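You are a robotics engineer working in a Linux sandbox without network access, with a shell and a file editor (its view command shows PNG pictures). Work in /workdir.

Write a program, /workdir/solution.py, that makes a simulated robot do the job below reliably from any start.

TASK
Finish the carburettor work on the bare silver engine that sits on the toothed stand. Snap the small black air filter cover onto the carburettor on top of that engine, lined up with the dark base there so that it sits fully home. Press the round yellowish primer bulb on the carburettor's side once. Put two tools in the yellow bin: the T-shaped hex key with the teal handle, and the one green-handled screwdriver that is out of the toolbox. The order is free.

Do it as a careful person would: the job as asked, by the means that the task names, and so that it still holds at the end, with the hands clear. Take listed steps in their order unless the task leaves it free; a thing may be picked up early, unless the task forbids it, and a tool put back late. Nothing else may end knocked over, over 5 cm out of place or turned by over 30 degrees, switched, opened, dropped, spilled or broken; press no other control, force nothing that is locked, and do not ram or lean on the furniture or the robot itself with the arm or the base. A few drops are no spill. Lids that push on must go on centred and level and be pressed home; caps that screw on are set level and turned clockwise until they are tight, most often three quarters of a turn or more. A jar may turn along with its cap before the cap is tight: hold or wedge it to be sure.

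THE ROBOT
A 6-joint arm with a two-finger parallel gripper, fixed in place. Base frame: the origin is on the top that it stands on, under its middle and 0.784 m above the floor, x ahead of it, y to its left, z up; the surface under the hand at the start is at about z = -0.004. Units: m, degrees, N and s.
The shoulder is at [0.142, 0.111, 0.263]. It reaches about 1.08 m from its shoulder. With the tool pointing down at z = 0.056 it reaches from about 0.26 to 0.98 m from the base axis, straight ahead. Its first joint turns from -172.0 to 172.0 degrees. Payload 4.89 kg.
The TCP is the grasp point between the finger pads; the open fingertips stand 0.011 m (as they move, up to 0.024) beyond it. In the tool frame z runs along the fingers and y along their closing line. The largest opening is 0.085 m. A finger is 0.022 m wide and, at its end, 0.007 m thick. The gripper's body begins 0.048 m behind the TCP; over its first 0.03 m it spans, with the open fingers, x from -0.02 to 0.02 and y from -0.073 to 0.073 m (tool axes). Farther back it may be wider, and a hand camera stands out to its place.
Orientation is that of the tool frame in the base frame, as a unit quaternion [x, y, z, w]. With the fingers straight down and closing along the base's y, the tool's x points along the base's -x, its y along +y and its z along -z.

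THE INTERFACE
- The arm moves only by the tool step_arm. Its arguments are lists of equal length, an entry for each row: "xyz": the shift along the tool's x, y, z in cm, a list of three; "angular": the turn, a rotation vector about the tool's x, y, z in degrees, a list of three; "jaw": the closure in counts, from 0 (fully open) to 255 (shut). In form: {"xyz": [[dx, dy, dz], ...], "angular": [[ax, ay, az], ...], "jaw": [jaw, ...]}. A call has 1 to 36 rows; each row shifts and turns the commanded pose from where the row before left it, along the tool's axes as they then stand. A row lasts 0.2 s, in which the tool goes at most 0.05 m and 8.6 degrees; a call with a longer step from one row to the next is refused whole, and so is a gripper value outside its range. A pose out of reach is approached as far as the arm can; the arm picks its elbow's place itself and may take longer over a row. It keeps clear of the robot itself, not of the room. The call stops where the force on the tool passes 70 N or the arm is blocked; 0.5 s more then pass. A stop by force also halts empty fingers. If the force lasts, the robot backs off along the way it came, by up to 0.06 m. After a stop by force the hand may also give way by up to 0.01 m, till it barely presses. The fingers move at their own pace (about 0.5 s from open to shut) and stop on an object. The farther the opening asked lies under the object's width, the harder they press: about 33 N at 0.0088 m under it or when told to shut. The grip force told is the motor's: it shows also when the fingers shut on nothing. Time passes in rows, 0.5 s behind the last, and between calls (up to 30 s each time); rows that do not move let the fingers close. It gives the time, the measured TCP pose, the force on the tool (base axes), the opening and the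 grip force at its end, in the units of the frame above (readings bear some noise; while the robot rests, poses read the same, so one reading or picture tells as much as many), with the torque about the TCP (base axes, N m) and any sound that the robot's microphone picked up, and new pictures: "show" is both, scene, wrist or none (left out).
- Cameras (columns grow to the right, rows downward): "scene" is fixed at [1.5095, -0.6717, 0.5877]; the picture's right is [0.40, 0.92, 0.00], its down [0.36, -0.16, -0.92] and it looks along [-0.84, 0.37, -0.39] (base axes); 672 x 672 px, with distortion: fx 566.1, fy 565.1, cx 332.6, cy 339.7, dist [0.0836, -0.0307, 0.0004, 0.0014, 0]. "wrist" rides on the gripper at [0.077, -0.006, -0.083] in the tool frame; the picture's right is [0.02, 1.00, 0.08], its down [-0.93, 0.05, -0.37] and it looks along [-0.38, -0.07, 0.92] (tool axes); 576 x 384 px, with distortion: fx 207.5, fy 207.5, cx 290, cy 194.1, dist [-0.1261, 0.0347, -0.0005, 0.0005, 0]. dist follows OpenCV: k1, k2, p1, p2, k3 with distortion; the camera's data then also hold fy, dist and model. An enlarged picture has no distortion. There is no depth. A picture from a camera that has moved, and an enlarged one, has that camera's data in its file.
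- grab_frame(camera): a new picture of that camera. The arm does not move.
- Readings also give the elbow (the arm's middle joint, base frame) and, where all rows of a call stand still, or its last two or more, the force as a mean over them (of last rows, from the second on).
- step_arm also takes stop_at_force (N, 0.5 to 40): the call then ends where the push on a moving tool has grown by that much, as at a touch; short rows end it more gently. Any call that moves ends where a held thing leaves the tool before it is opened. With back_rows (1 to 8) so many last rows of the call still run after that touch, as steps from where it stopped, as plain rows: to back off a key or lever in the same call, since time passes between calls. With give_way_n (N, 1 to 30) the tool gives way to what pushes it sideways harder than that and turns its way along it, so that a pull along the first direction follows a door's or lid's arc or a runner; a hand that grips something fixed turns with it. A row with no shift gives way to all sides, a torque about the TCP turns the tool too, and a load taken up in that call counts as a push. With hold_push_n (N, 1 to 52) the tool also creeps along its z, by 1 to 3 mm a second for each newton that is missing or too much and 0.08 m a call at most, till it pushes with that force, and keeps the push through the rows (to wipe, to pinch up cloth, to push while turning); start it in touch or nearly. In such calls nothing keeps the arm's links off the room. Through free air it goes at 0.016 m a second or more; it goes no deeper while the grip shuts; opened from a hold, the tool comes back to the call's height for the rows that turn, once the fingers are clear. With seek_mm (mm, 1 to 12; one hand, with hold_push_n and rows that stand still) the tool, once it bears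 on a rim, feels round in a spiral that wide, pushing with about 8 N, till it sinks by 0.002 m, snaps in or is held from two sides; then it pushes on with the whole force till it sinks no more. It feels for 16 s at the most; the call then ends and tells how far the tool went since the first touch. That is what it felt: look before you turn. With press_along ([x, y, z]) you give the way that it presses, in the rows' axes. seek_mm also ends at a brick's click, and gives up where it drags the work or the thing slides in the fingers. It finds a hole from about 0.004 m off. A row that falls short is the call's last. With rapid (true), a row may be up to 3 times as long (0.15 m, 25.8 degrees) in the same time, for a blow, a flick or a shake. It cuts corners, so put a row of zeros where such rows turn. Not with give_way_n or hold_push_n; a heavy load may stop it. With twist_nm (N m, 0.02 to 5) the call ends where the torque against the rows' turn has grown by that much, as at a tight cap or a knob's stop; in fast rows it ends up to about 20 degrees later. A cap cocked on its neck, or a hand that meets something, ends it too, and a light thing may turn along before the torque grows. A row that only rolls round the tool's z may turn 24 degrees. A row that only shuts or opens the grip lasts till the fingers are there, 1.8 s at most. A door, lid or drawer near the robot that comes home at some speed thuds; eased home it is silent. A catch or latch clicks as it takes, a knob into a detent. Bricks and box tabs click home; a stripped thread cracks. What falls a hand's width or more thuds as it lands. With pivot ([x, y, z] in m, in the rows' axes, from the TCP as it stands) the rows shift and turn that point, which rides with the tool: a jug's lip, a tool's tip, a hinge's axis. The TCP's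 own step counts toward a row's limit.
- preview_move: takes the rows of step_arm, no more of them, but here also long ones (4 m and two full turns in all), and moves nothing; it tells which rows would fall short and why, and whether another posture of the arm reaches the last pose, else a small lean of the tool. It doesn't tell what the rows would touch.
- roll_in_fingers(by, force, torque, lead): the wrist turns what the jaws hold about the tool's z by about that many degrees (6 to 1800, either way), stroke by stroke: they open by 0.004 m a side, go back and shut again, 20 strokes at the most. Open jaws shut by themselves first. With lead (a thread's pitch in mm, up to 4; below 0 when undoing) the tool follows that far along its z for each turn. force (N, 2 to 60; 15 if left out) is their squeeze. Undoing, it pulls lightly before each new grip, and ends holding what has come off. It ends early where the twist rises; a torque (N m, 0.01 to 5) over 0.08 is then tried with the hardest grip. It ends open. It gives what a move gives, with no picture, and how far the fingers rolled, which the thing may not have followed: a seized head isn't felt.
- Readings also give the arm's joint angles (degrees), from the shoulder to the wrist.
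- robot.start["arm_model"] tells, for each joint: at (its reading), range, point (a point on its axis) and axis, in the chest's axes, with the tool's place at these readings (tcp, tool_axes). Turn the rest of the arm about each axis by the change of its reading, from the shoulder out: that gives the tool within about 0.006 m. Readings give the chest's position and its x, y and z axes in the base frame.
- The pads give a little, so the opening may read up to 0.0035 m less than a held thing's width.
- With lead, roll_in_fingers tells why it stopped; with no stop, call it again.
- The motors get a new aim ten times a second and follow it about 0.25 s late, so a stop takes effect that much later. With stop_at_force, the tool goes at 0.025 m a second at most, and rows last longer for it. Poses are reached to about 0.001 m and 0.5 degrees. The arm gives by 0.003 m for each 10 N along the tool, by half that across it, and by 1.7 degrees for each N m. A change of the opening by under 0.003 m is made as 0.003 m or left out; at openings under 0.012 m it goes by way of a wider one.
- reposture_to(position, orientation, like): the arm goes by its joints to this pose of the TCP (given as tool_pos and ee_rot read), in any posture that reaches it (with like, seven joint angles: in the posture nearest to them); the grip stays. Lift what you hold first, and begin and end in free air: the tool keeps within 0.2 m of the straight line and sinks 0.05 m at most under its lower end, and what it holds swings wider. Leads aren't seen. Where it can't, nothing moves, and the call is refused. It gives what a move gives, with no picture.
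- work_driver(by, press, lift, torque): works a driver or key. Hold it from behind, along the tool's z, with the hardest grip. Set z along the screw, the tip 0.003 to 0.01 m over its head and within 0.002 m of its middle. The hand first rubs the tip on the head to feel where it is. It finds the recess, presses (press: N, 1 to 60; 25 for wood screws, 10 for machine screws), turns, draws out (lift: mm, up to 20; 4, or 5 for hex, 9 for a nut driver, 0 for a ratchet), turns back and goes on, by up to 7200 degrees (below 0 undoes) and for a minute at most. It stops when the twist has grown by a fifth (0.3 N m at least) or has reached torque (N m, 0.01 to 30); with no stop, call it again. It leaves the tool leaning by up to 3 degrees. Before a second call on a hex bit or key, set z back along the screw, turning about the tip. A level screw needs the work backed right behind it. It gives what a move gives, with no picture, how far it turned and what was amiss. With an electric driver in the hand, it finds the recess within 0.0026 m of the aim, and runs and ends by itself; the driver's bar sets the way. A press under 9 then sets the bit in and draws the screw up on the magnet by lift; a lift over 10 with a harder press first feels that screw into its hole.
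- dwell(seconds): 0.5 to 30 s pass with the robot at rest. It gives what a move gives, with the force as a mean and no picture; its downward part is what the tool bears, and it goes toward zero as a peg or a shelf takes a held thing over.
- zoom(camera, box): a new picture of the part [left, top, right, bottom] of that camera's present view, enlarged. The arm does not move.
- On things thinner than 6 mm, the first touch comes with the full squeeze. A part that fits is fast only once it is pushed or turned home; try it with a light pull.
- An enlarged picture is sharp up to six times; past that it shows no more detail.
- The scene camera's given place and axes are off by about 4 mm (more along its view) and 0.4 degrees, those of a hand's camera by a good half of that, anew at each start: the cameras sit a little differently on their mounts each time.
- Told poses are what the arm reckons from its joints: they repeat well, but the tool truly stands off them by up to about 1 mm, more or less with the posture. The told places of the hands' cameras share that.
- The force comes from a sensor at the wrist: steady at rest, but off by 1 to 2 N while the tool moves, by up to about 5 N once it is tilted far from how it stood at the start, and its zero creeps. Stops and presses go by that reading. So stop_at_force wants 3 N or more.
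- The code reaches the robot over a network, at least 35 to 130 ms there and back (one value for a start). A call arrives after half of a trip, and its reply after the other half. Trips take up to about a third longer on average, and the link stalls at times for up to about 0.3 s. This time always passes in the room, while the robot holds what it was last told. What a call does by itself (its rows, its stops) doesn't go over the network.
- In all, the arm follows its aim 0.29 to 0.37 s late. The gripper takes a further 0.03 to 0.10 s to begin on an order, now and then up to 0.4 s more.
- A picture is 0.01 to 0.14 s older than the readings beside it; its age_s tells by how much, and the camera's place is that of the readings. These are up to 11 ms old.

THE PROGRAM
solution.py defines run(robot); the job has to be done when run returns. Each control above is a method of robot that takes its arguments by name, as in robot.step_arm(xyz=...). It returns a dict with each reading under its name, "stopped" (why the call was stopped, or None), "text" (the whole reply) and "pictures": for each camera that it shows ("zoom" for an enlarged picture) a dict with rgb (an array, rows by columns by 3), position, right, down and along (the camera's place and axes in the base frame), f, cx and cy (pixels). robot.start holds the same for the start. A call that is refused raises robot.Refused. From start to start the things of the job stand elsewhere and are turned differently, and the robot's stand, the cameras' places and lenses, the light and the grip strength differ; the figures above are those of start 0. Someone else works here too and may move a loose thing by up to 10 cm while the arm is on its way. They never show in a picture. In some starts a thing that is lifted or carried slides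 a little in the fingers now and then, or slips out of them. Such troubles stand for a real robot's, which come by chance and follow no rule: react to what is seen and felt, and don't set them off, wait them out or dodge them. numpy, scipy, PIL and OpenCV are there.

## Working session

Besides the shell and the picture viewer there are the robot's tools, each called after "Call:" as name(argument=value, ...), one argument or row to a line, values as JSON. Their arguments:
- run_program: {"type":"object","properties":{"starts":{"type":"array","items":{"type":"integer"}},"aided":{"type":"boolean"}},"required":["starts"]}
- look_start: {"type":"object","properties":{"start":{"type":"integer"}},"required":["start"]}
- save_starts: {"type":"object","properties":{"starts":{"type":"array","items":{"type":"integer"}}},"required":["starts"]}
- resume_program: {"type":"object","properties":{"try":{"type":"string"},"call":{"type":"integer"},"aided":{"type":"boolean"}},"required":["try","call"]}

Start 0 reads:
clock: 0.0
tool_pos: [0.4313, -0.1078, 0.4797]
ee_rot: [0.0, 1.0, 0.0, 0.0]
contact_force: [0.0, 0.0, 0.0]
wrist_torque: [0.0, 0.0, 0.0]
width: 0.0852
gripper_force: 0.1
joint angles: [-36.5, -17.2, 0.0, 99.5, 82.3, 90.0, -36.5]
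elbow: [-0.0369, 0.0801, 0.669]
chest position: [-0.0, 0.0001, 0.2629]
chest axes: [[1.0, 0.0002, 0.0], [-0.0002, 1.0, 0.0], [0.0, 0.0, 1.0]]
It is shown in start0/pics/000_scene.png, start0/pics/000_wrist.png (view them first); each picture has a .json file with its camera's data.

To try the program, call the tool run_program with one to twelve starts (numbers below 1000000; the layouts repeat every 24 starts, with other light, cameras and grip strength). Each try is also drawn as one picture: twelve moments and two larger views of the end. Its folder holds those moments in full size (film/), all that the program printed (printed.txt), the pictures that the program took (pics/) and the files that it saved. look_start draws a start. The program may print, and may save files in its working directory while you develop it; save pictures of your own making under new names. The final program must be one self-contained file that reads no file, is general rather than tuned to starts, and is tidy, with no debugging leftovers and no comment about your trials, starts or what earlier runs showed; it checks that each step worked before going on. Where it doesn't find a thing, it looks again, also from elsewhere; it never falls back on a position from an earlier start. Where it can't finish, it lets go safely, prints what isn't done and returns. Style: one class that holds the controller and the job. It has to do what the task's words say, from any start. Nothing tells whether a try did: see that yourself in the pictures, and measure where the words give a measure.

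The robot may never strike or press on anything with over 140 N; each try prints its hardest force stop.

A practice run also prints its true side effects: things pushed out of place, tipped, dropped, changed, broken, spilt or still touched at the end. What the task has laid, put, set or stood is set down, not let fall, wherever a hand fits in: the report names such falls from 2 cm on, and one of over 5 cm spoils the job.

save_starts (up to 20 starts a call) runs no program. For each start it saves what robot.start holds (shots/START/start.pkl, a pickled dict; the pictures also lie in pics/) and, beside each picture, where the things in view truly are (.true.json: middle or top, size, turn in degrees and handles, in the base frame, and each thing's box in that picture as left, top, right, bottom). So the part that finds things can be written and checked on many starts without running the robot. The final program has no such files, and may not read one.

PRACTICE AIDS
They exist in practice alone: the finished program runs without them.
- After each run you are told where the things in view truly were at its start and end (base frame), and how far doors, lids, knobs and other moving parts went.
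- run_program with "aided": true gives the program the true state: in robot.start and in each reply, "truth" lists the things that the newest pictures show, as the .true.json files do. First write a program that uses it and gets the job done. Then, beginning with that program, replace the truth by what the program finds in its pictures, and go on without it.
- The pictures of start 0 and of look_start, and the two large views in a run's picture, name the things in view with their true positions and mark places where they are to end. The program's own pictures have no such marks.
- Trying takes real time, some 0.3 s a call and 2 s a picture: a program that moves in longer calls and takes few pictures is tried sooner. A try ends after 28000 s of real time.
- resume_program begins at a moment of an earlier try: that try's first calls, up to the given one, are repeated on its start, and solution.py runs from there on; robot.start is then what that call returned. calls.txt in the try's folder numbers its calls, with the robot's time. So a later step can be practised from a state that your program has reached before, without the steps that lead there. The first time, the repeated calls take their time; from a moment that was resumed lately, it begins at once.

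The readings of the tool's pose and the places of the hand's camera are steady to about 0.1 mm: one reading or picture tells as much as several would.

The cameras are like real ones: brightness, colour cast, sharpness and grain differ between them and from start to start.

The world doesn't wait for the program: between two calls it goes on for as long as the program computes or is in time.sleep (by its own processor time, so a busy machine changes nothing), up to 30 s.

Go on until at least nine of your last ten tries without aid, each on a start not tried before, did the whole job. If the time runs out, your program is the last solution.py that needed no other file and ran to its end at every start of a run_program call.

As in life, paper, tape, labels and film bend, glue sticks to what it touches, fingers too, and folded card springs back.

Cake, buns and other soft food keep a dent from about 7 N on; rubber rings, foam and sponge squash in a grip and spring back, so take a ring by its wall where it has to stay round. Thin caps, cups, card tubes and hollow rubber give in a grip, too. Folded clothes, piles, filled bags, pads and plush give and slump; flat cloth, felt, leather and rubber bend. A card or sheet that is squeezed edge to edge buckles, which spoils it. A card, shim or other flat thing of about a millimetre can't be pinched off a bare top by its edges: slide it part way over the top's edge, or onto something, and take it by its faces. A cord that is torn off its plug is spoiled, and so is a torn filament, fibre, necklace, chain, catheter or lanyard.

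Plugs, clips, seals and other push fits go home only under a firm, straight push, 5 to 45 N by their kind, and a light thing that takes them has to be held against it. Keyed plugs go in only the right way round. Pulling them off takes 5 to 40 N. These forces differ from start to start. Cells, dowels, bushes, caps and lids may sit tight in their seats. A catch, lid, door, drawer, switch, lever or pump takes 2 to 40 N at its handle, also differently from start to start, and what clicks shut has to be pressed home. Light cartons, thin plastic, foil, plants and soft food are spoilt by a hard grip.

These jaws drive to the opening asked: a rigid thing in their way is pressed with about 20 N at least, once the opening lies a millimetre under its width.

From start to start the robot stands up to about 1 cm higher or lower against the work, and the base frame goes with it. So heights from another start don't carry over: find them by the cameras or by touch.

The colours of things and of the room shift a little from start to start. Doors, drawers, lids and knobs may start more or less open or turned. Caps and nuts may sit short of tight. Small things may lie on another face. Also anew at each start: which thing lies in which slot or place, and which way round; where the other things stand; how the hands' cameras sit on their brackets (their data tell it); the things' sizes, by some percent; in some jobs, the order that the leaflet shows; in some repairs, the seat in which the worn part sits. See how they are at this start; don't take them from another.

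```bash
cd /workdir; ls -laR . | head -50; cat start0/pics/*.json; nproc; python3 -V; pip list 2>/dev/null | head -50
```

```text
.:
total 16
drwxr-xr-x  4 agent agent 4096 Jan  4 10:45 .
drwxr-xr-x 22 root  root  4096 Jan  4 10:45 ..
drwxr-xr-x  2 agent agent 4096 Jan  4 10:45 pics
drwxr-xr-x  3 agent agent 4096 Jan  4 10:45 start0

./pics:
total 8
drwxr-xr-x 2 agent agent 4096 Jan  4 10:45 .
drwxr-xr-x 4 agent agent 4096 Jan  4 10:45 ..

./start0:
total 12
drwxr-xr-x 3 agent agent 4096 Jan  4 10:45 .
drwxr-xr-x 4 agent agent 4096 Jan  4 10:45 ..
drwxr-xr-x 2 agent agent 4096 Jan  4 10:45 pics

./start0/pics:
total 908
drwxr-xr-x 2 agent agent   4096 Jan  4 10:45 .
drwxr-xr-x 3 agent agent   4096 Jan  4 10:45 ..
-rw-r--r-- 1 agent agent    276 Jan  1  1970 000_scene.json
-rw-r--r-- 1 agent agent 599300 Jan  1  1970 000_scene.png
-rw-r--r-- 1 agent agent    278 Jan  1  1970 000_wrist.json
-rw-r--r-- 1 agent agent 309271 Jan  1  1970 000_wrist.png
{"position": [1.5095, -0.6717, 0.5877], "right": [0.3994, 0.9168, 0.0], "down": [0.3606, -0.1571, -0.9194], "along": [-0.8429, 0.3672, -0.3933], "f": 566.1, "cx": 332.6, "cy": 339.7, "fy": 565.1, "dist": [0.0836, -0.0307, 0.0004, 0.0014, 0], "model": "radial", "age_s": 0.039}{"position": [0.3556, -0.1131, 0.5633], "right": [-0.0221, 0.9965, -0.0807], "down": [0.926, 0.0509, 0.374], "along": [0.3768, -0.0665, -0.9239], "f": 207.5, "cx": 290.0, "cy": 194.1, "fy": 207.5, "dist": [-0.1261, 0.0347, -0.0005, 0.0005, 0], "model": "radial", "age_s": 0.025}2
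Python 3.13.15
```

View /workdir/start0/pics/000_scene.png

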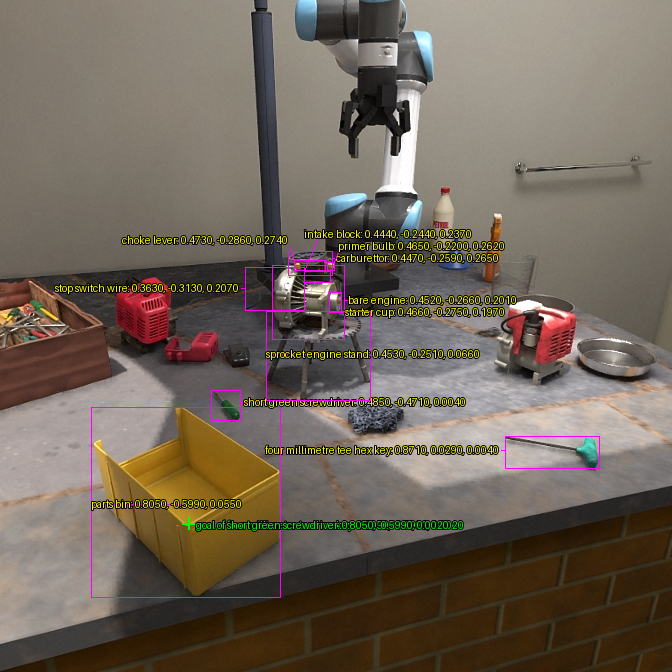

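View /workdir/start0/pics/000_wrist.png

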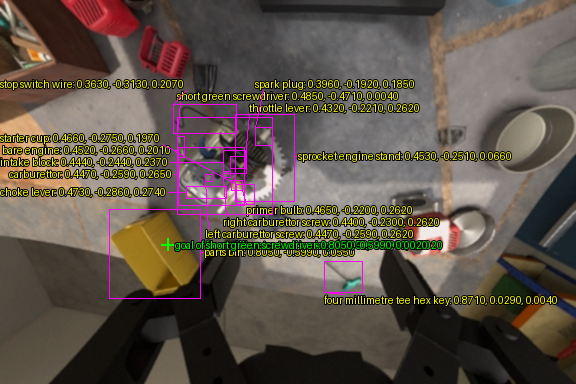

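Call:
save_starts(
  starts=[0,1,2,3,4,5,6,7,8,9,10,11],
)

```text
shots/0: start.pkl, pics/000_scene.true.json, pics/000_wrist.true.json
shots/1: start.pkl, pics/000_scene.true.json, pics/000_wrist.true.json
shots/2: start.pkl, pics/000_scene.true.json, pics/000_wrist.true.json
shots/3: start.pkl, pics/000_scene.true.json, pics/000_wrist.true.json
shots/4: start.pkl, pics/000_scene.true.json, pics/000_wrist.true.json
shots/5: start.pkl, pics/000_scene.true.json, pics/000_wrist.true.json
shots/6: start.pkl, pics/000_scene.true.json, pics/000_wrist.true.json
shots/7: start.pkl, pics/000_scene.true.json, pics/000_wrist.true.json
shots/8: start.pkl, pics/000_scene.true.json, pics/000_wrist.true.json
shots/9: start.pkl, pics/000_scene.true.json, pics/000_wrist.true.json
shots/10: start.pkl, pics/000_scene.true.json, pics/000_wrist.true.json
shots/11: start.pkl, pics/000_scene.true.json, pics/000_wrist.true.json
```

```bash
cd /workdir; ls -la shots/0 shots/0/pics; cat shots/0/pics/000_scene.true.json; echo; cat shots/0/pics/000_wrist.true.json; echo; python3 -c "
import pickle
d=pickle.load(open('shots/0/start.pkl','rb'))
for k,v in d.items():
    if k=='pictures':
        for c,p in v.items(): print(c,{a:(b if a!='rgb' else b.shape) for a,b in p.items()})
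    else: print(k,v)
import cv2,scipy,numpy;print(cv2.__version__,scipy.__version__,numpy.__version__)
"; python3 -c "import matplotlib"; python3 -c "import torch"; python3 -c "import sklearn"; free -g; which gcc g++
```

```text
shots/0:
total 1988
drwxr-xr-x  3 agent agent    4096 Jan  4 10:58 .
drwxr-xr-x 14 agent agent    4096 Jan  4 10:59 ..
drwxr-xr-x  2 agent agent    4096 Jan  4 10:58 pics
-rw-r--r--  1 agent agent 2021228 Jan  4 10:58 start.pkl

shots/0/pics:
total 896
drwxr-xr-x 2 agent agent   4096 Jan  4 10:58 .
drwxr-xr-x 3 agent agent   4096 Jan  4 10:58 ..
-rw-r--r-- 1 agent agent    276 Jan  1  1970 000_scene.json
-rw-r--r-- 1 agent agent 605627 Jan  1  1970 000_scene.png
-rw-r--r-- 1 agent agent   2782 Jan  1  1970 000_scene.true.json
-rw-r--r-- 1 agent agent    278 Jan  1  1970 000_wrist.json
-rw-r--r-- 1 agent agent 286454 Jan  1  1970 000_wrist.png
-rw-r--r-- 1 agent agent   2899 Jan  1  1970 000_wrist.true.json
{"time_s": 0.0, "things": [{"name": "carburettor", "centre": [0.447, -0.259, 0.265], "size": [0.069, 0.089, 0.037], "yaw": 48.0, "tilt": 0, "foot_top_z": [0.247, 0.284], "box": [288, 251, 332, 275]}, {"name": "primer bulb", "centre": [0.465, -0.22, 0.262], "moves": "slides", "axis": [-0.66, -0.75, 0.0], "now": -0.0, "shut_open": [0.0, 0.006], "box": [327, 262, 334, 270]}, {"name": "four millimetre tee hex key", "centre": [0.871, 0.029, 0.004], "size": [0.15, 0.078, 0.018], "yaw": -132.0, "tilt": 0, "foot_top_z": [-0.004, 0.013], "box": [505, 436, 599, 468]}, {"name": "parts bin", "centre": [0.805, -0.599, 0.055], "size": [0.148, 0.254, 0.119], "yaw": -68.0, "tilt": 0, "foot_top_z": [-0.004, 0.114], "handles": [[0.69, -0.644, 0.057]], "box": [91, 407, 280, 597]}, {"name": "short green screwdriver", "centre": [0.485, -0.471, 0.004], "size": [0.132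, 0.019, 0.016], "yaw": -172.0, "tilt": 0, "foot_top_z": [-0.004, 0.012], "box": [211, 390, 240, 420]}, {"name": "throttle lever", "centre": [0.432, -0.221, 0.262], "moves": "turns", "axis": [0.75, -0.66, 0.0], "pivot": [0.422, -0.226, 0.262], "now": -0.0, "shut_open": [0.0, 60.0]}, {"name": "right carburettor screw", "centre": [0.44, -0.23, 0.262], "size": [0.009, 0.009, 0.045], "yaw": 48.0, "tilt": 0, "foot_top_z": [0.239, 0.284]}, {"name": "left carburettor screw", "centre": [0.447, -0.259, 0.262], "size": [0.009, 0.009, 0.045], "yaw": 48.0, "tilt": 0, "foot_top_z": [0.239, 0.284]}, {"name": "choke lever", "centre": [0.473, -0.286, 0.274], "moves": "turns", "axis": [0.0, 0.0, 1.0], "pivot": [0.459, -0.274, 0.275], "now": 0.0, "shut_open": [0.0, 40.0], "box": [294, 260, 325, 270]}, {"name": "intake block", "centre": [0.444, -0.244, 0.237], "size": [0.049, 0.04, 0.02], "yaw": 48.0, "tilt": 0, "foot_top_z": [0.227, 0.247], "box": [304, 271, 330, 282]}, {"name": "spark plug", "centre": [0.396, -0.192, 0.185], "size": [0.019, 0.022, 0.047], "yaw": 48.0, "tilt": 90, "foot_top_z": [0.175, 0.196]}, {"name": "bare engine", "centre": [0.452, -0.266, 0.201], "size": [0.119, 0.16, 0.13], "yaw": 48.0, "tilt": 0, "foot_top_z": [0.136, 0.266], "box": [272, 265, 344, 339]}, {"name": "starter cup", "centre": [0.466, -0.275, 0.197], "handles": [[0.507, -0.228, 0.197]], "moves": "turns", "axis": [0.66, 0.75, 0.0], "pivot": [0.425, -0.321, 0.197], "now": 0.0, "shut_open": [0.0, 360.0], "box": [329, 292, 341, 312]}, {"name": "stop switch wire", "centre": [0.363, -0.313, 0.207], "corners": [[0.381, -0.229, 0.233], [0.369, -0.383, 0.159], [0.369, -0.383, 0.159], [0.381, -0.229, 0.233]], "top_z": 0.237, "box": [245, 267, 304, 310]}, {"name": "sprocket engine stand", "centre": [0.453, -0.251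, 0.066], "size": [0.222, 0.193, 0.14], "yaw": 83.0, "tilt": 0, "foot_top_z": [-0.004, 0.136], "box": [266, 311, 370, 400]}]}
{"time_s": 0.0, "things": [{"name": "carburettor", "centre": [0.447, -0.259, 0.265], "size": [0.069, 0.089, 0.037], "yaw": 48.0, "tilt": 0, "foot_top_z": [0.247, 0.284], "box": [178, 147, 244, 205]}, {"name": "primer bulb", "centre": [0.465, -0.22, 0.262], "moves": "slides", "axis": [-0.66, -0.75, 0.0], "now": -0.0, "shut_open": [0.0, 0.006], "box": [231, 180, 242, 190]}, {"name": "four millimetre tee hex key", "centre": [0.871, 0.029, 0.004], "size": [0.15, 0.078, 0.018], "yaw": -132.0, "tilt": 0, "foot_top_z": [-0.004, 0.013], "box": [324, 261, 362, 292]}, {"name": "parts bin", "centre": [0.805, -0.599, 0.055], "size": [0.148, 0.254, 0.119], "yaw": -68.0, "tilt": 0, "foot_top_z": [-0.004, 0.114], "handles": [[0.69, -0.644, 0.057]], "box": [109, 209, 200, 298]}, {"name": "short green screwdriver", "centre": [0.485, -0.471, 0.004], "size": [0.132, 0.019, 0.016], "yaw": -172.0, "tilt": 0, "foot_top_z": [-0.004, 0.012], "box": [177, 136, 184, 157]}, {"name": "throttle lever", "centre": [0.432, -0.221, 0.262], "moves": "turns", "axis": [0.75, -0.66, 0.0], "pivot": [0.422, -0.226, 0.262], "now": -0.0, "shut_open": [0.0, 60.0], "box": [230, 156, 245, 168]}, {"name": "right carburettor screw", "centre": [0.44, -0.23, 0.262], "size": [0.009, 0.009, 0.045], "yaw": 48.0, "tilt": 0, "foot_top_z": [0.239, 0.284], "box": [223, 171, 230, 177]}, {"name": "left carburettor screw", "centre": [0.447, -0.259, 0.262], "size": [0.009, 0.009, 0.045], "yaw": 48.0, "tilt": 0, "foot_top_z": [0.239, 0.284], "box": [205, 174, 212, 181]}, {"name": "choke lever", "centre": [0.473, -0.286, 0.274], "moves": "turns", "axis": [0.0, 0.0, 1.0], "pivot": [0.459, -0.274, 0.275], "now":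 0.0, "shut_open": [0.0, 40.0], "box": [186, 186, 226, 198]}, {"name": "intake block", "centre": [0.444, -0.244, 0.237], "size": [0.049, 0.04, 0.02], "yaw": 48.0, "tilt": 0, "foot_top_z": [0.227, 0.247], "box": [223, 150, 246, 173]}, {"name": "spark plug", "centre": [0.396, -0.192, 0.185], "size": [0.019, 0.022, 0.047], "yaw": 48.0, "tilt": 90, "foot_top_z": [0.175, 0.196], "box": [255, 127, 272, 145]}, {"name": "bare engine", "centre": [0.452, -0.266, 0.201], "size": [0.119, 0.16, 0.13], "yaw": 48.0, "tilt": 0, "foot_top_z": [0.136, 0.266], "box": [177, 117, 272, 214]}, {"name": "starter cup", "centre": [0.466, -0.275, 0.197], "handles": [[0.507, -0.228, 0.197]], "moves": "turns", "axis": [0.66, 0.75, 0.0], "pivot": [0.425, -0.321, 0.197], "now": 0.0, "shut_open": [0.0, 360.0], "box": [236, 184, 254, 204]}, {"name": "stop switch wire", "centre": [0.363, -0.313, 0.207], "corners": [[0.381, -0.229, 0.233], [0.369, -0.383, 0.159], [0.369, -0.383, 0.159], [0.381, -0.229, 0.233]], "top_z": 0.237, "box": [173, 104, 236, 133]}, {"name": "sprocket engine stand", "centre": [0.453, -0.251, 0.066], "size": [0.222, 0.193, 0.14], "yaw": 83.0, "tilt": 0, "foot_top_z": [-0.004, 0.136], "box": [235, 114, 294, 201]}]}
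stopped None
text clock: 0.0
tool_pos: [0.4313, -0.1078, 0.4797]
ee_rot: [0.0, 1.0, 0.0, 0.0]
contact_force: [0.0, 0.0, 0.0]
wrist_torque: [0.0, 0.0, 0.0]
width: 0.0852
gripper_force: 0.1
joint angles: [-36.5, -17.2, 0.0, 99.5, 82.3, 90.0, -36.5]
elbow: [-0.0369, 0.0801, 0.669]
chest position: [-0.0, 0.0001, 0.2629]
chest axes: [[1.0, 0.0002, 0.0], [-0.0002, 1.0, 0.0], [0.0, 0.0, 1.0]]
clock 0.0
tool_pos [0.4313, -0.1078, 0.4797]
ee_rot [0.0, 1.0, 0.0, 0.0]
contact_force [0.0, 0.0, 0.0]
wrist_torque [0.0, 0.0, 0.0]
width 0.0852
gripper_force 0.1
joint angles [-36.5, -17.2, 0.0, 99.5, 82.3, 90.0, -36.5]
elbow [-0.0369, 0.0801, 0.669]
chest position [-0.0, 0.0001, 0.2629]
chest axes [[1.0, 0.0002, 0.0], [-0.0002, 1.0, 0.0], [0.0, 0.0, 1.0]]
scene {'position': array([ 1.5095, -0.6717,  0.5877]), 'right': array([0.3994, 0.9168, 0.    ]), 'down': array([ 0.3606, -0.1571, -0.9194]), 'along': array([-0.8429,  0.3672, -0.3933]), 'f': 566.1, 'cx': 332.6, 'cy': 339.7, 'fy': 565.1, 'dist': array([ 0.0836, -0.0307,  0.0004,  0.0014,  0.    ]), 'model': 'radial', 'age_s': 0.039, 'rgb': (672, 672, 3)}
wrist {'position': array([ 0.3556, -0.1131,  0.5633]), 'right': array([-0.0221,  0.9965, -0.0807]), 'down': array([0.926 , 0.0509, 0.374 ]), 'along': array([ 0.3768, -0.0665, -0.9239]), 'f': 207.5, 'cx': 290.0, 'cy': 194.1, 'fy': 207.5, 'dist': array([-0.1261,  0.0347, -0.0005,  0.0005,  0.    ]), 'model': 'radial', 'age_s': 0.025, 'rgb': (384, 576, 3)}
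arm_model {'at': [-36.47, -17.22, 0.0, 99.48, 82.27, 90.02, -36.48], 'range': [[-170.0, 170.0], [-95.0, 112.0], [0.0, 0.0], [2.0, 164.0], [-66.0, 273.0], [-170.0, 170.0], [-175.0, 175.0]], 'point': [[0.06, 0.0, 0.0], [0.142, 0.111, 0.0], [0.142, 0.111, 0.0], [-0.037, 0.0804, 0.406], [0.2753, -0.1505, 0.4588], [0.3508, -0.0483, 0.4588], [0.4313, -0.1078, 0.3588]], 'axis': [[0.0, 0.0, 1.0], [0.5944, 0.8042, 0.0], [0.0, 0.0, 0.0], [0.5944, 0.8042, 0.0], [-0.5944, -0.8042, 0.0], [-0.8042, 0.5944, -0.0002], [0.0, -0.0004, -1.0]], 'slides': [False, False, False, False, False, False, False], 'tcp': [0.4312, -0.1079, 0.2167], 'tool_axes': [[-1.0, -0.0001, 0.0], [-0.0001, 1.0, -0.0004], [0.0, -0.0004, -1.0]]}
4.12.0 1.16.1 2.3.5
               total        used        free      shared  buff/cache   available
Mem:               3           0           3           0           0           3
Swap:              0           0           0Traceback (most recent call last):
  File "<string>", line 1, in <module>
    import matplotlib
ModuleNotFoundError: No module named 'matplotlib'
Traceback (most recent call last):
  File "<string>", line 1, in <module>
    import torch
ModuleNotFoundError: No module named 'torch'
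Traceback (most recent call last):
  File "<string>", line 1, in <module>
    import sklearn
ModuleNotFoundError: No module named 'sklearn'
which: no gcc in (/usr/local/sbin:/usr/local/bin:/usr/sbin:/usr/bin:/sbin:/bin)
which: no g++ in (/usr/local/sbin:/usr/local/bin:/usr/sbin:/usr/bin:/sbin:/bin)
```

Call:
save_starts(
  starts=[12,13,14,15,16,17,18,19,20,21,22,23],
)

```text
shots/12: start.pkl, pics/000_scene.true.json, pics/000_wrist.true.json
shots/13: start.pkl, pics/000_scene.true.json, pics/000_wrist.true.json
shots/14: start.pkl, pics/000_scene.true.json, pics/000_wrist.true.json
shots/15: start.pkl, pics/000_scene.true.json, pics/000_wrist.true.json
shots/16: start.pkl, pics/000_scene.true.json, pics/000_wrist.true.json
shots/17: start.pkl, pics/000_scene.true.json, pics/000_wrist.true.json
shots/18: start.pkl, pics/000_scene.true.json, pics/000_wrist.true.json
shots/19: start.pkl, pics/000_scene.true.json, pics/000_wrist.true.json
shots/20: start.pkl, pics/000_scene.true.json, pics/000_wrist.true.json
shots/21: start.pkl, pics/000_scene.true.json, pics/000_wrist.true.json
shots/22: start.pkl, pics/000_scene.true.json, pics/000_wrist.true.json
shots/23: start.pkl, pics/000_scene.true.json, pics/000_wrist.true.json
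```

```bash
cd /workdir; mkdir -p v; cat > tr.py <<'E'
import json,pickle,numpy as np,cv2
for s in range(24):
    T={}
    for c in('scene','wrist'):
        for t in json.load(open(f'shots/{s}/pics/000_{c}.true.json'))['things']: T[t['name']]=t
    d=pickle.load(open(f'shots/{s}/start.pkl','rb'))
    print(s,d['tool_pos'],d['ee_rot'],d['pictures']['scene']['position'],d['pictures']['scene']['f'],d['pictures']['wrist']['f'])
    for n,t in T.items():
        if any(k in n for k in('cover','hex','bin','screwdriver','stand')) or n=='carburettor': print('   ',n,t['centre'],t.get('size'),t.get('yaw'),t.get('tilt'),t.get('foot_top_z'))
    ex=[n for n in T if not any(k in n for k in('cover','hex','bin','screwdriver','stand','carb','bulb','lever','intake','spark','engine','starter','wire'))]
    if ex: print(ex)
E
python3 tr.py
```

```text
0 [0.4313, -0.1078, 0.4797] [0.0, 1.0, 0.0, 0.0] [ 1.5095 -0.6717  0.5877] 566.1 207.5
    carburettor [0.447, -0.259, 0.265] [0.069, 0.089, 0.037] 48.0 0 [0.247, 0.284]
    four millimetre tee hex key [0.871, 0.029, 0.004] [0.15, 0.078, 0.018] -132.0 0 [-0.004, 0.013]
    parts bin [0.805, -0.599, 0.055] [0.148, 0.254, 0.119] -68.0 0 [-0.004, 0.114]
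    short green screwdriver [0.485, -0.471, 0.004] [0.132, 0.019, 0.016] -172.0 0 [-0.004, 0.012]
    sprocket engine stand [0.453, -0.251, 0.066] [0.222, 0.193, 0.14] 83.0 0 [-0.004, 0.136]
1 [0.2146, -0.3942, 0.4428] [-0.001, 1.0, -0.001, 0.0] [ 1.4685 -0.3924  0.6429] 565.9 217.3
    carburettor [0.466, -0.179, 0.261] [0.069, 0.089, 0.037] 61.0 0 [0.242, 0.279]
    four millimetre tee hex key [0.791, 0.133, 0.0] [0.15, 0.078, 0.018] -75.0 0 [-0.009, 0.009]
    parts bin [0.781, -0.439, 0.058] [0.161, 0.241, 0.134] -133.0 0 [-0.009, 0.126]
    short green screwdriver [0.853, -0.21, -0.001] [0.132, 0.019, 0.016] -3.0 0 [-0.009, 0.008]
    engine cover [0.212, -0.548, 0.094] [0.124, 0.11, 0.105] 38.0 15 [0.027, 0.161]
['ignition lead']
2 [0.4269, -0.1915, 0.4884] [0.0, 1.0, -0.001, 0.0] [0.6779 0.7782 0.4644] 649.8 189.8
    carburettor [0.516, -0.13, 0.269] [0.069, 0.089, 0.037] 62.0 0 [0.251, 0.288]
    four millimetre tee hex key [0.759, 0.103, 0.008] [0.15, 0.078, 0.018] -86.0 0 [0.0, 0.017]
    parts bin [0.879, -0.537, 0.061] [0.145, 0.222, 0.123] 31.0 0 [0.0, 0.123]
    short green screwdriver [0.971, -0.234, 0.008] [0.132, 0.019, 0.016] -105.0 0 [0.0, 0.016]
    sprocket engine stand [0.52, -0.121, 0.07] [0.222, 0.193, 0.14] 97.0 0 [0.0, 0.14]
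3 [0.4916, -0.1419, 0.419] [0.0, 1.0, 0.0, 0.0] [ 0.1311 -1.1872  0.5277] 514.6 202.2
    carburettor [0.79, -0.301, 0.261] [0.069, 0.089, 0.037] -84.0 0 [0.242, 0.279]
    four millimetre tee hex key [0.758, -0.713, 0.0] [0.15, 0.078, 0.018] -72.0 0 [-0.009, 0.009]
    parts bin [0.291, -0.274, 0.052] [0.162, 0.223, 0.122] 63.0 0 [-0.009, 0.113]
    short green screwdriver [0.503, -0.487, -0.001] [0.132, 0.019, 0.016] 157.0 0 [-0.009, 0.008]
4 [0.5462, -0.1251, 0.4649] [-0.001, 1.0, 0.0, 0.0] [0.6063 0.7852 0.4976] 629.0 247.7
    carburettor [0.459, -0.17, 0.261] [0.069, 0.089, 0.037] 60.0 0 [0.243, 0.28]
    four millimetre tee hex key [0.788, 0.199, 0.001] [0.15, 0.078, 0.018] 92.0 0 [-0.008, 0.01]
    parts bin [0.79, -0.562, 0.054] [0.146, 0.245, 0.124] -6.0 0 [-0.008, 0.115]
    short green screwdriver [0.798, -0.351, 0.0] [0.132, 0.019, 0.016] -114.0 0 [-0.008, 0.008]
    sprocket engine stand [0.463, -0.161, 0.062] [0.222, 0.193, 0.14] 95.0 0 [-0.008, 0.132]
5 [0.237, -0.5076, 0.4479] [-0.001, 1.0, 0.0, 0.0] [-0.0232 -1.0914  0.4182] 557.6 202.5
    carburettor [0.693, -0.217, 0.26] [0.069, 0.089, 0.037] -85.0 0 [0.242, 0.279]
    four millimetre tee hex key [0.595, -0.734, 0.0] [0.15, 0.078, 0.018] -103.0 0 [-0.009, 0.008]
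    parts bin [0.297, -0.375, 0.058] [0.141, 0.228, 0.135] -170.0 0 [-0.009, 0.125]
    short green screwdriver [0.531, -0.314, -0.001] [0.132, 0.019, 0.016] -108.0 0 [-0.009, 0.007]
6 [0.2519, -0.4226, 0.42] [0.0, 1.0, 0.0, 0.001] [ 1.3929 -0.885   0.6303] 640.8 196.5
    carburettor [0.437, -0.269, 0.26] [0.069, 0.089, 0.037] 50.0 0 [0.242, 0.279]
    four millimetre tee hex key [0.814, 0.095, 0.0] [0.15, 0.078, 0.018] -120.0 0 [-0.009, 0.008]
    parts bin [0.835, -0.582, 0.057] [0.154, 0.251, 0.133] -142.0 0 [-0.009, 0.124]
    short green screwdriver [0.487, -0.48, -0.001] [0.132, 0.019, 0.016] 89.0 0 [-0.009, 0.007]
    red engine cover screw [0.107, -0.582, 0.125] [0.009, 0.009, 0.016] 27.0 12 [0.117, 0.134]
    engine cover [0.114, -0.58, 0.093] [0.124, 0.11, 0.105] 27.0 15 [0.026, 0.16]
    sprocket engine stand [0.443, -0.26, 0.061] [0.222, 0.193, 0.14] 85.0 0 [-0.009, 0.131]
['ignition lead']
7 [0.2678, -0.3908, 0.5027] [0.001, 1.0, 0.0, -0.001] [ 1.3946 -0.8978  0.528 ] 687.6 235.2
    carburettor [0.472, -0.214, 0.266] [0.069, 0.089, 0.037] 56.0 0 [0.247, 0.284]
    four millimetre tee hex key [0.665, 0.074, 0.005] [0.15, 0.078, 0.018] -136.0 0 [-0.004, 0.014]
    parts bin [0.734, -0.668, 0.062] [0.155, 0.241, 0.131] -159.0 0 [-0.004, 0.127]
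    short green screwdriver [0.867, -0.185, 0.004] [0.132, 0.019, 0.016] 21.0 0 [-0.004, 0.012]
    red engine cover screw [0.174, -0.558, 0.131] [0.009, 0.009, 0.016] 33.0 12 [0.122, 0.139]
    engine cover [0.181, -0.556, 0.099] [0.124, 0.11, 0.105] 33.0 15 [0.032, 0.166]
8 [0.5226, -0.1308, 0.4989] [-0.001, 1.0, 0.0, 0.001] [-0.2192 -0.7503  0.6223] 485.9 196.9
    carburettor [0.647, -0.116, 0.261] [0.069, 0.089, 0.037] -83.0 0 [0.242, 0.279]
    four millimetre tee hex key [0.691, -0.665, 0.0] [0.15, 0.078, 0.018] 143.0 0 [-0.009, 0.009]
    parts bin [0.28, -0.241, 0.059] [0.159, 0.23, 0.135] -6.0 0 [-0.009, 0.126]
    short green screwdriver [0.475, -0.441, 0.0] [0.132, 0.019, 0.016] -12.0 0 [-0.009, 0.008]
    sprocket engine stand [0.649, -0.125, 0.061] [0.222, 0.193, 0.14] -48.0 0 [-0.009, 0.131]
9 [0.5638, -0.0189, 0.4995] [0.0, 1.0, 0.0, 0.0] [ 1.5457 -0.427   0.5212] 509.5 200.8
    carburettor [0.52, -0.189, 0.266] [0.069, 0.089, 0.037] 57.0 0 [0.248, 0.285]
    four millimetre tee hex key [0.791, 0.285, 0.005] [0.15, 0.078, 0.018] 177.0 0 [-0.003, 0.014]
    parts bin [0.819, -0.438, 0.055] [0.141, 0.23, 0.116] 159.0 0 [-0.003, 0.113]
    short green screwdriver [0.875, -0.051, 0.005] [0.132, 0.019, 0.016] -68.0 0 [-0.003, 0.013]
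    sprocket engine stand [0.524, -0.18, 0.067] [0.222, 0.193, 0.14] 92.0 0 [-0.003, 0.137]
['ignition lead']
10 [0.0165, -0.474, 0.5247] [0.0, 1.0, 0.0, 0.0] [ 0.613  -1.5767  0.4634] 665.8 197.8
    carburettor [0.419, -0.61, 0.268] [0.069, 0.089, 0.037] -122.0 0 [0.249, 0.286]
    four millimetre tee hex key [0.174, -1.061, 0.007] [0.15, 0.078, 0.018] -55.0 0 [-0.002, 0.016]
    parts bin [0.068, -0.503, 0.057] [0.142, 0.236, 0.118] -7.0 0 [-0.002, 0.116]
    short green screwdriver [0.183, -0.482, 0.007] [0.132, 0.019, 0.016] -99.0 0 [-0.002, 0.015]
11 [0.2721, -0.3758, 0.4702] [0.0, 1.0, 0.0, 0.0] [0.5921 0.7653 0.6377] 674.9 219.7
    carburettor [0.522, -0.199, 0.261] [0.069, 0.089, 0.037] 58.0 0 [0.243, 0.28]
    four millimetre tee hex key [0.813, 0.165, 0.0] [0.15, 0.078, 0.018] 179.0 0 [-0.008, 0.009]
    parts bin [0.889, -0.508, 0.049] [0.155, 0.246, 0.116] -23.0 0 [-0.008, 0.107]
    short green screwdriver [0.914, -0.257, 0.0] [0.132, 0.019, 0.016] 31.0 0 [-0.008, 0.008]
    red engine cover screw [0.241, -0.556, 0.126] [0.009, 0.009, 0.016] 35.0 12 [0.117, 0.135]
    engine cover [0.248, -0.554, 0.094] [0.124, 0.11, 0.105] 35.0 15 [0.027, 0.161]
['ignition lead']
12 [0.4822, -0.143, 0.4515] [0.001, 1.0, 0.0, 0.001] [ 1.4281 -0.8965  0.4095] 671.1 234.5
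    carburettor [0.849, -0.231, 0.261] [0.069, 0.089, 0.037] -78.0 0 [0.243, 0.28]
    four millimetre tee hex key [0.757, -0.697, 0.0] [0.15, 0.078, 0.018] 76.0 0 [-0.008, 0.009]
    parts bin [0.306, -0.284, 0.052] [0.143, 0.237, 0.12] 124.0 0 [-0.008, 0.112]
    short green screwdriver [0.696, -0.485, 0.0] [0.132, 0.019, 0.016] 132.0 0 [-0.008, 0.008]
13 [0.4681, 0.0443, 0.4409] [0.0, 1.0, 0.0, 0.001] [1.5976 0.2652 0.6553] 682.5 208.1
    carburettor [0.863, 0.365, 0.264] [0.069, 0.089, 0.037] -37.0 0 [0.246, 0.283]
    four millimetre tee hex key [1.064, -0.073, 0.003] [0.15, 0.078, 0.018] 80.0 0 [-0.005, 0.012]
    parts bin [0.515, -0.047, 0.06] [0.148, 0.224, 0.131] -99.0 0 [-0.005, 0.125]
    short green screwdriver [0.737, -0.056, 0.003] [0.132, 0.019, 0.016] 37.0 0 [-0.005, 0.011]
14 [0.5504, -0.1528, 0.4406] [0.0, 1.0, -0.001, 0.001] [0.9276 0.9297 0.6039] 916.0 236.0
    carburettor [0.491, -0.226, 0.26] [0.069, 0.089, 0.037] 58.0 0 [0.242, 0.279]
    four millimetre tee hex key [0.674, -0.015, -0.001] [0.15, 0.078, 0.018] 54.0 0 [-0.009, 0.008]
    parts bin [0.788, -0.42, 0.051] [0.155, 0.242, 0.12] 39.0 0 [-0.009, 0.111]
    short green screwdriver [0.828, -0.158, -0.001] [0.132, 0.019, 0.016] 9.0 0 [-0.009, 0.007]
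    sprocket engine stand [0.495, -0.217, 0.061] [0.222, 0.193, 0.14] 93.0 0 [-0.009, 0.131]
15 [0.3017, -0.4721, 0.4371] [0.001, 1.0, 0.001, 0.0] [ 1.5704 -0.2983  0.5306] 628.2 239.2
    carburettor [0.883, -0.198, 0.268] [0.069, 0.089, 0.037] -74.0 0 [0.25, 0.287]
    four millimetre tee hex key [0.812, -0.657, 0.008] [0.15, 0.078, 0.018] 77.0 0 [-0.001, 0.016]
    parts bin [0.395, -0.303, 0.061] [0.143, 0.245, 0.124] -128.0 0 [-0.001, 0.123]
    short green screwdriver [0.674, -0.484, 0.007] [0.132, 0.019, 0.016] 142.0 0 [-0.001, 0.015]
16 [0.529, -0.0489, 0.4324] [0.0, 1.0, 0.0, 0.0] [ 1.1402 -0.7481  0.6362] 637.4 203.7
    carburettor [0.427, -0.193, 0.263] [0.069, 0.089, 0.037] 55.0 0 [0.245, 0.282]
    four millimetre tee hex key [0.468, 0.133, 0.003] [0.15, 0.078, 0.018] 107.0 0 [-0.006, 0.011]
    parts bin [0.674, -0.38, 0.053] [0.154, 0.252, 0.118] -156.0 0 [-0.006, 0.112]
    short green screwdriver [0.657, 0.003, 0.002] [0.132, 0.019, 0.016] -57.0 0 [-0.006, 0.01]
    sprocket engine stand [0.432, -0.184, 0.064] [0.222, 0.193, 0.14] 90.0 0 [-0.006, 0.134]
['ignition lead']
17 [0.5785, -0.118, 0.4454] [0.001, 1.0, 0.0, 0.0] [ 0.1529 -1.1416  0.5569] 513.5 200.0
    carburettor [0.853, -0.359, 0.267] [0.069, 0.089, 0.037] -82.0 0 [0.249, 0.286]
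    four millimetre tee hex key [0.787, -0.715, 0.006] [0.15, 0.078, 0.018] -70.0 0 [-0.002, 0.015]
    parts bin [0.344, -0.193, 0.06] [0.159, 0.233, 0.125] 152.0 0 [-0.002, 0.122]
    short green screwdriver [0.539, -0.562, 0.006] [0.132, 0.019, 0.016] -159.0 0 [-0.002, 0.014]
18 [0.116, -0.4601, 0.5057] [0.0, 1.0, 0.0, 0.0] [-1.0177 -0.4516  0.7807] 712.0 202.5
    carburettor [0.35, -0.81, 0.262] [0.069, 0.089, 0.037] -130.0 0 [0.243, 0.28]
    four millimetre tee hex key [0.033, -1.108, 0.001] [0.15, 0.078, 0.018] -108.0 0 [-0.008, 0.01]
    parts bin [0.1, -0.329, 0.05] [0.149, 0.241, 0.115] 83.0 0 [-0.008, 0.108]
    short green screwdriver [0.145, -0.731, 0.001] [0.132, 0.019, 0.016] -143.0 0 [-0.008, 0.009]
19 [0.2001, -0.5235, 0.4755] [0.0, 1.0, 0.0, 0.0] [ 1.7561 -0.1693  0.778 ] 934.4 237.0
    carburettor [0.842, -0.295, 0.266] [0.069, 0.089, 0.037] -82.0 0 [0.247, 0.284]
    four millimetre tee hex key [0.73, -0.694, 0.005] [0.15, 0.078, 0.018] 80.0 0 [-0.004, 0.014]
    parts bin [0.314, -0.307, 0.06] [0.141, 0.228, 0.128] -91.0 0 [-0.004, 0.125]
    short green screwdriver [0.512, -0.565, 0.005] [0.132, 0.019, 0.016] 88.0 0 [-0.004, 0.013]
20 [0.5602, 0.0076, 0.4891] [-0.001, 1.0, 0.0, 0.0] [ 0.2152 -1.0369  0.5393] 587.3 239.1
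    carburettor [0.851, -0.231, 0.269] [0.069, 0.089, 0.037] -75.0 0 [0.251, 0.288]
    four millimetre tee hex key [0.717, -0.617, 0.009] [0.15, 0.078, 0.018] -44.0 0 [0.0, 0.017]
    parts bin [0.467, -0.394, 0.061] [0.149, 0.249, 0.122] -68.0 0 [0.0, 0.122]
    short green screwdriver [0.71, -0.3, 0.008] [0.132, 0.019, 0.016] -58.0 0 [0.0, 0.016]
['tin lid']
21 [0.6279, -0.092, 0.4278] [0.0, 1.0, 0.0, 0.0] [ 1.3914 -0.8936  0.6511] 649.7 247.8
    carburettor [0.478, -0.271, 0.269] [0.069, 0.089, 0.037] 48.0 0 [0.251, 0.288]
    four millimetre tee hex key [0.768, -0.031, 0.009] [0.15, 0.078, 0.018] 171.0 0 [0.0, 0.017]
    parts bin [0.749, -0.719, 0.063] [0.154, 0.24, 0.126] -54.0 0 [0.0, 0.126]
    short green screwdriver [0.678, -0.344, 0.008] [0.132, 0.019, 0.016] -139.0 0 [0.0, 0.016]
    sprocket engine stand [0.484, -0.263, 0.07] [0.222, 0.193, 0.14] 83.0 0 [0.0, 0.14]
    spare engine cover screw [0.651, 0.198, 0.137] [0.009, 0.009, 0.016] 103.0 0 [0.129, 0.145]
    second engine cover [0.649, 0.211, 0.108] [0.124, 0.11, 0.105] 103.0 3 [0.052, 0.163]
['ignition lead']
22 [0.4818, 0.1207, 0.4385] [-0.001, 1.0, 0.0, -0.001] [1.888  0.1993 0.5775] 646.4 297.3
    carburettor [0.482, -0.22, 0.268] [0.069, 0.089, 0.037] 54.0 0 [0.249, 0.286]
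    four millimetre tee hex key [0.739, 0.027, 0.007] [0.15, 0.078, 0.018] -10.0 0 [-0.002, 0.016]
    parts bin [0.846, -0.695, 0.065] [0.139, 0.253, 0.134] -57.0 0 [-0.002, 0.132]
    short green screwdriver [0.877, -0.215, 0.006] [0.132, 0.019, 0.016] -24.0 0 [-0.002, 0.014]
    second engine cover [0.606, 0.277, 0.106] [0.124, 0.11, 0.105] 109.0 3 [0.051, 0.161]
['ignition lead']
23 [0.1187, -0.4783, 0.5171] [0.0, 1.0, 0.0, 0.0] [-0.6504 -1.1997  0.6126] 673.9 186.0
    carburettor [0.111, -0.767, 0.268] [0.069, 0.089, 0.037] 94.0 0 [0.249, 0.286]
    four millimetre tee hex key [0.188, -0.262, 0.007] [0.15, 0.078, 0.018] 65.0 0 [-0.002, 0.016]
    parts bin [0.647, -0.835, 0.066] [0.139, 0.238, 0.135] 89.0 0 [-0.002, 0.133]
    short green screwdriver [0.379, -0.488, 0.007] [0.132, 0.019, 0.016] 89.0 0 [-0.002, 0.015]
['ignition lead']
```

```bash
cd /workdir; cat > mont.py <<'E'
import pickle,numpy as np,cv2
for g in range(6):
    ims=[]
    for s in range(g*4,g*4+4):
        d=pickle.load(open(f'shots/{s}/start.pkl','rb'))
        im=d['pictures']['scene']['rgb'][...,::-1].copy()
        print(s,im.shape,d['pictures']['wrist']['rgb'].shape)
        im=cv2.resize(im,(672,672))
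        cv2.putText(im,str(s),(10,30),0,1,(0,255,255),2)
        ims.append(im)
    cv2.imwrite(f'v/sc{g}.png',np.vstack([np.hstack(ims[:2]),np.hstack(ims[2:])]))
for g in range(4):
    ims=[]
    for s in range(g*6,g*6+6):
        d=pickle.load(open(f'shots/{s}/start.pkl','rb'))
        im=d['pictures']['wrist']['rgb'][...,::-1].copy()
        im=cv2.resize(im,(576,384))
        cv2.putText(im,str(s),(10,30),0,1,(0,255,255),2)
        ims.append(im)
    cv2.imwrite(f'v/wr{g}.png',np.vstack([np.hstack(ims[:2]),np.hstack(ims[2:4]),np.hstack(ims[4:])]))
E
python3 mont.py
```

```text
0 (672, 672, 3) (384, 576, 3)
1 (672, 672, 3) (384, 576, 3)
2 (672, 672, 3) (384, 576, 3)
3 (672, 672, 3) (384, 576, 3)
4 (672, 672, 3) (384, 576, 3)
5 (672, 672, 3) (384, 576, 3)
6 (672, 672, 3) (384, 576, 3)
7 (672, 672, 3) (384, 576, 3)
8 (672, 672, 3) (384, 576, 3)
9 (672, 672, 3) (384, 576, 3)
10 (672, 672, 3) (384, 576, 3)
11 (672, 672, 3) (384, 576, 3)
12 (672, 672, 3) (384, 576, 3)
13 (672, 672, 3) (384, 576, 3)
14 (672, 672, 3) (384, 576, 3)
15 (672, 672, 3) (384, 576, 3)
16 (672, 672, 3) (384, 576, 3)
17 (672, 672, 3) (384, 576, 3)
18 (672, 672, 3) (384, 576, 3)
19 (672, 672, 3) (384, 576, 3)
20 (672, 672, 3) (384, 576, 3)
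21 (672, 672, 3) (384, 576, 3)
22 (672, 672, 3) (384, 576, 3)
23 (672, 672, 3) (384, 576, 3)
```

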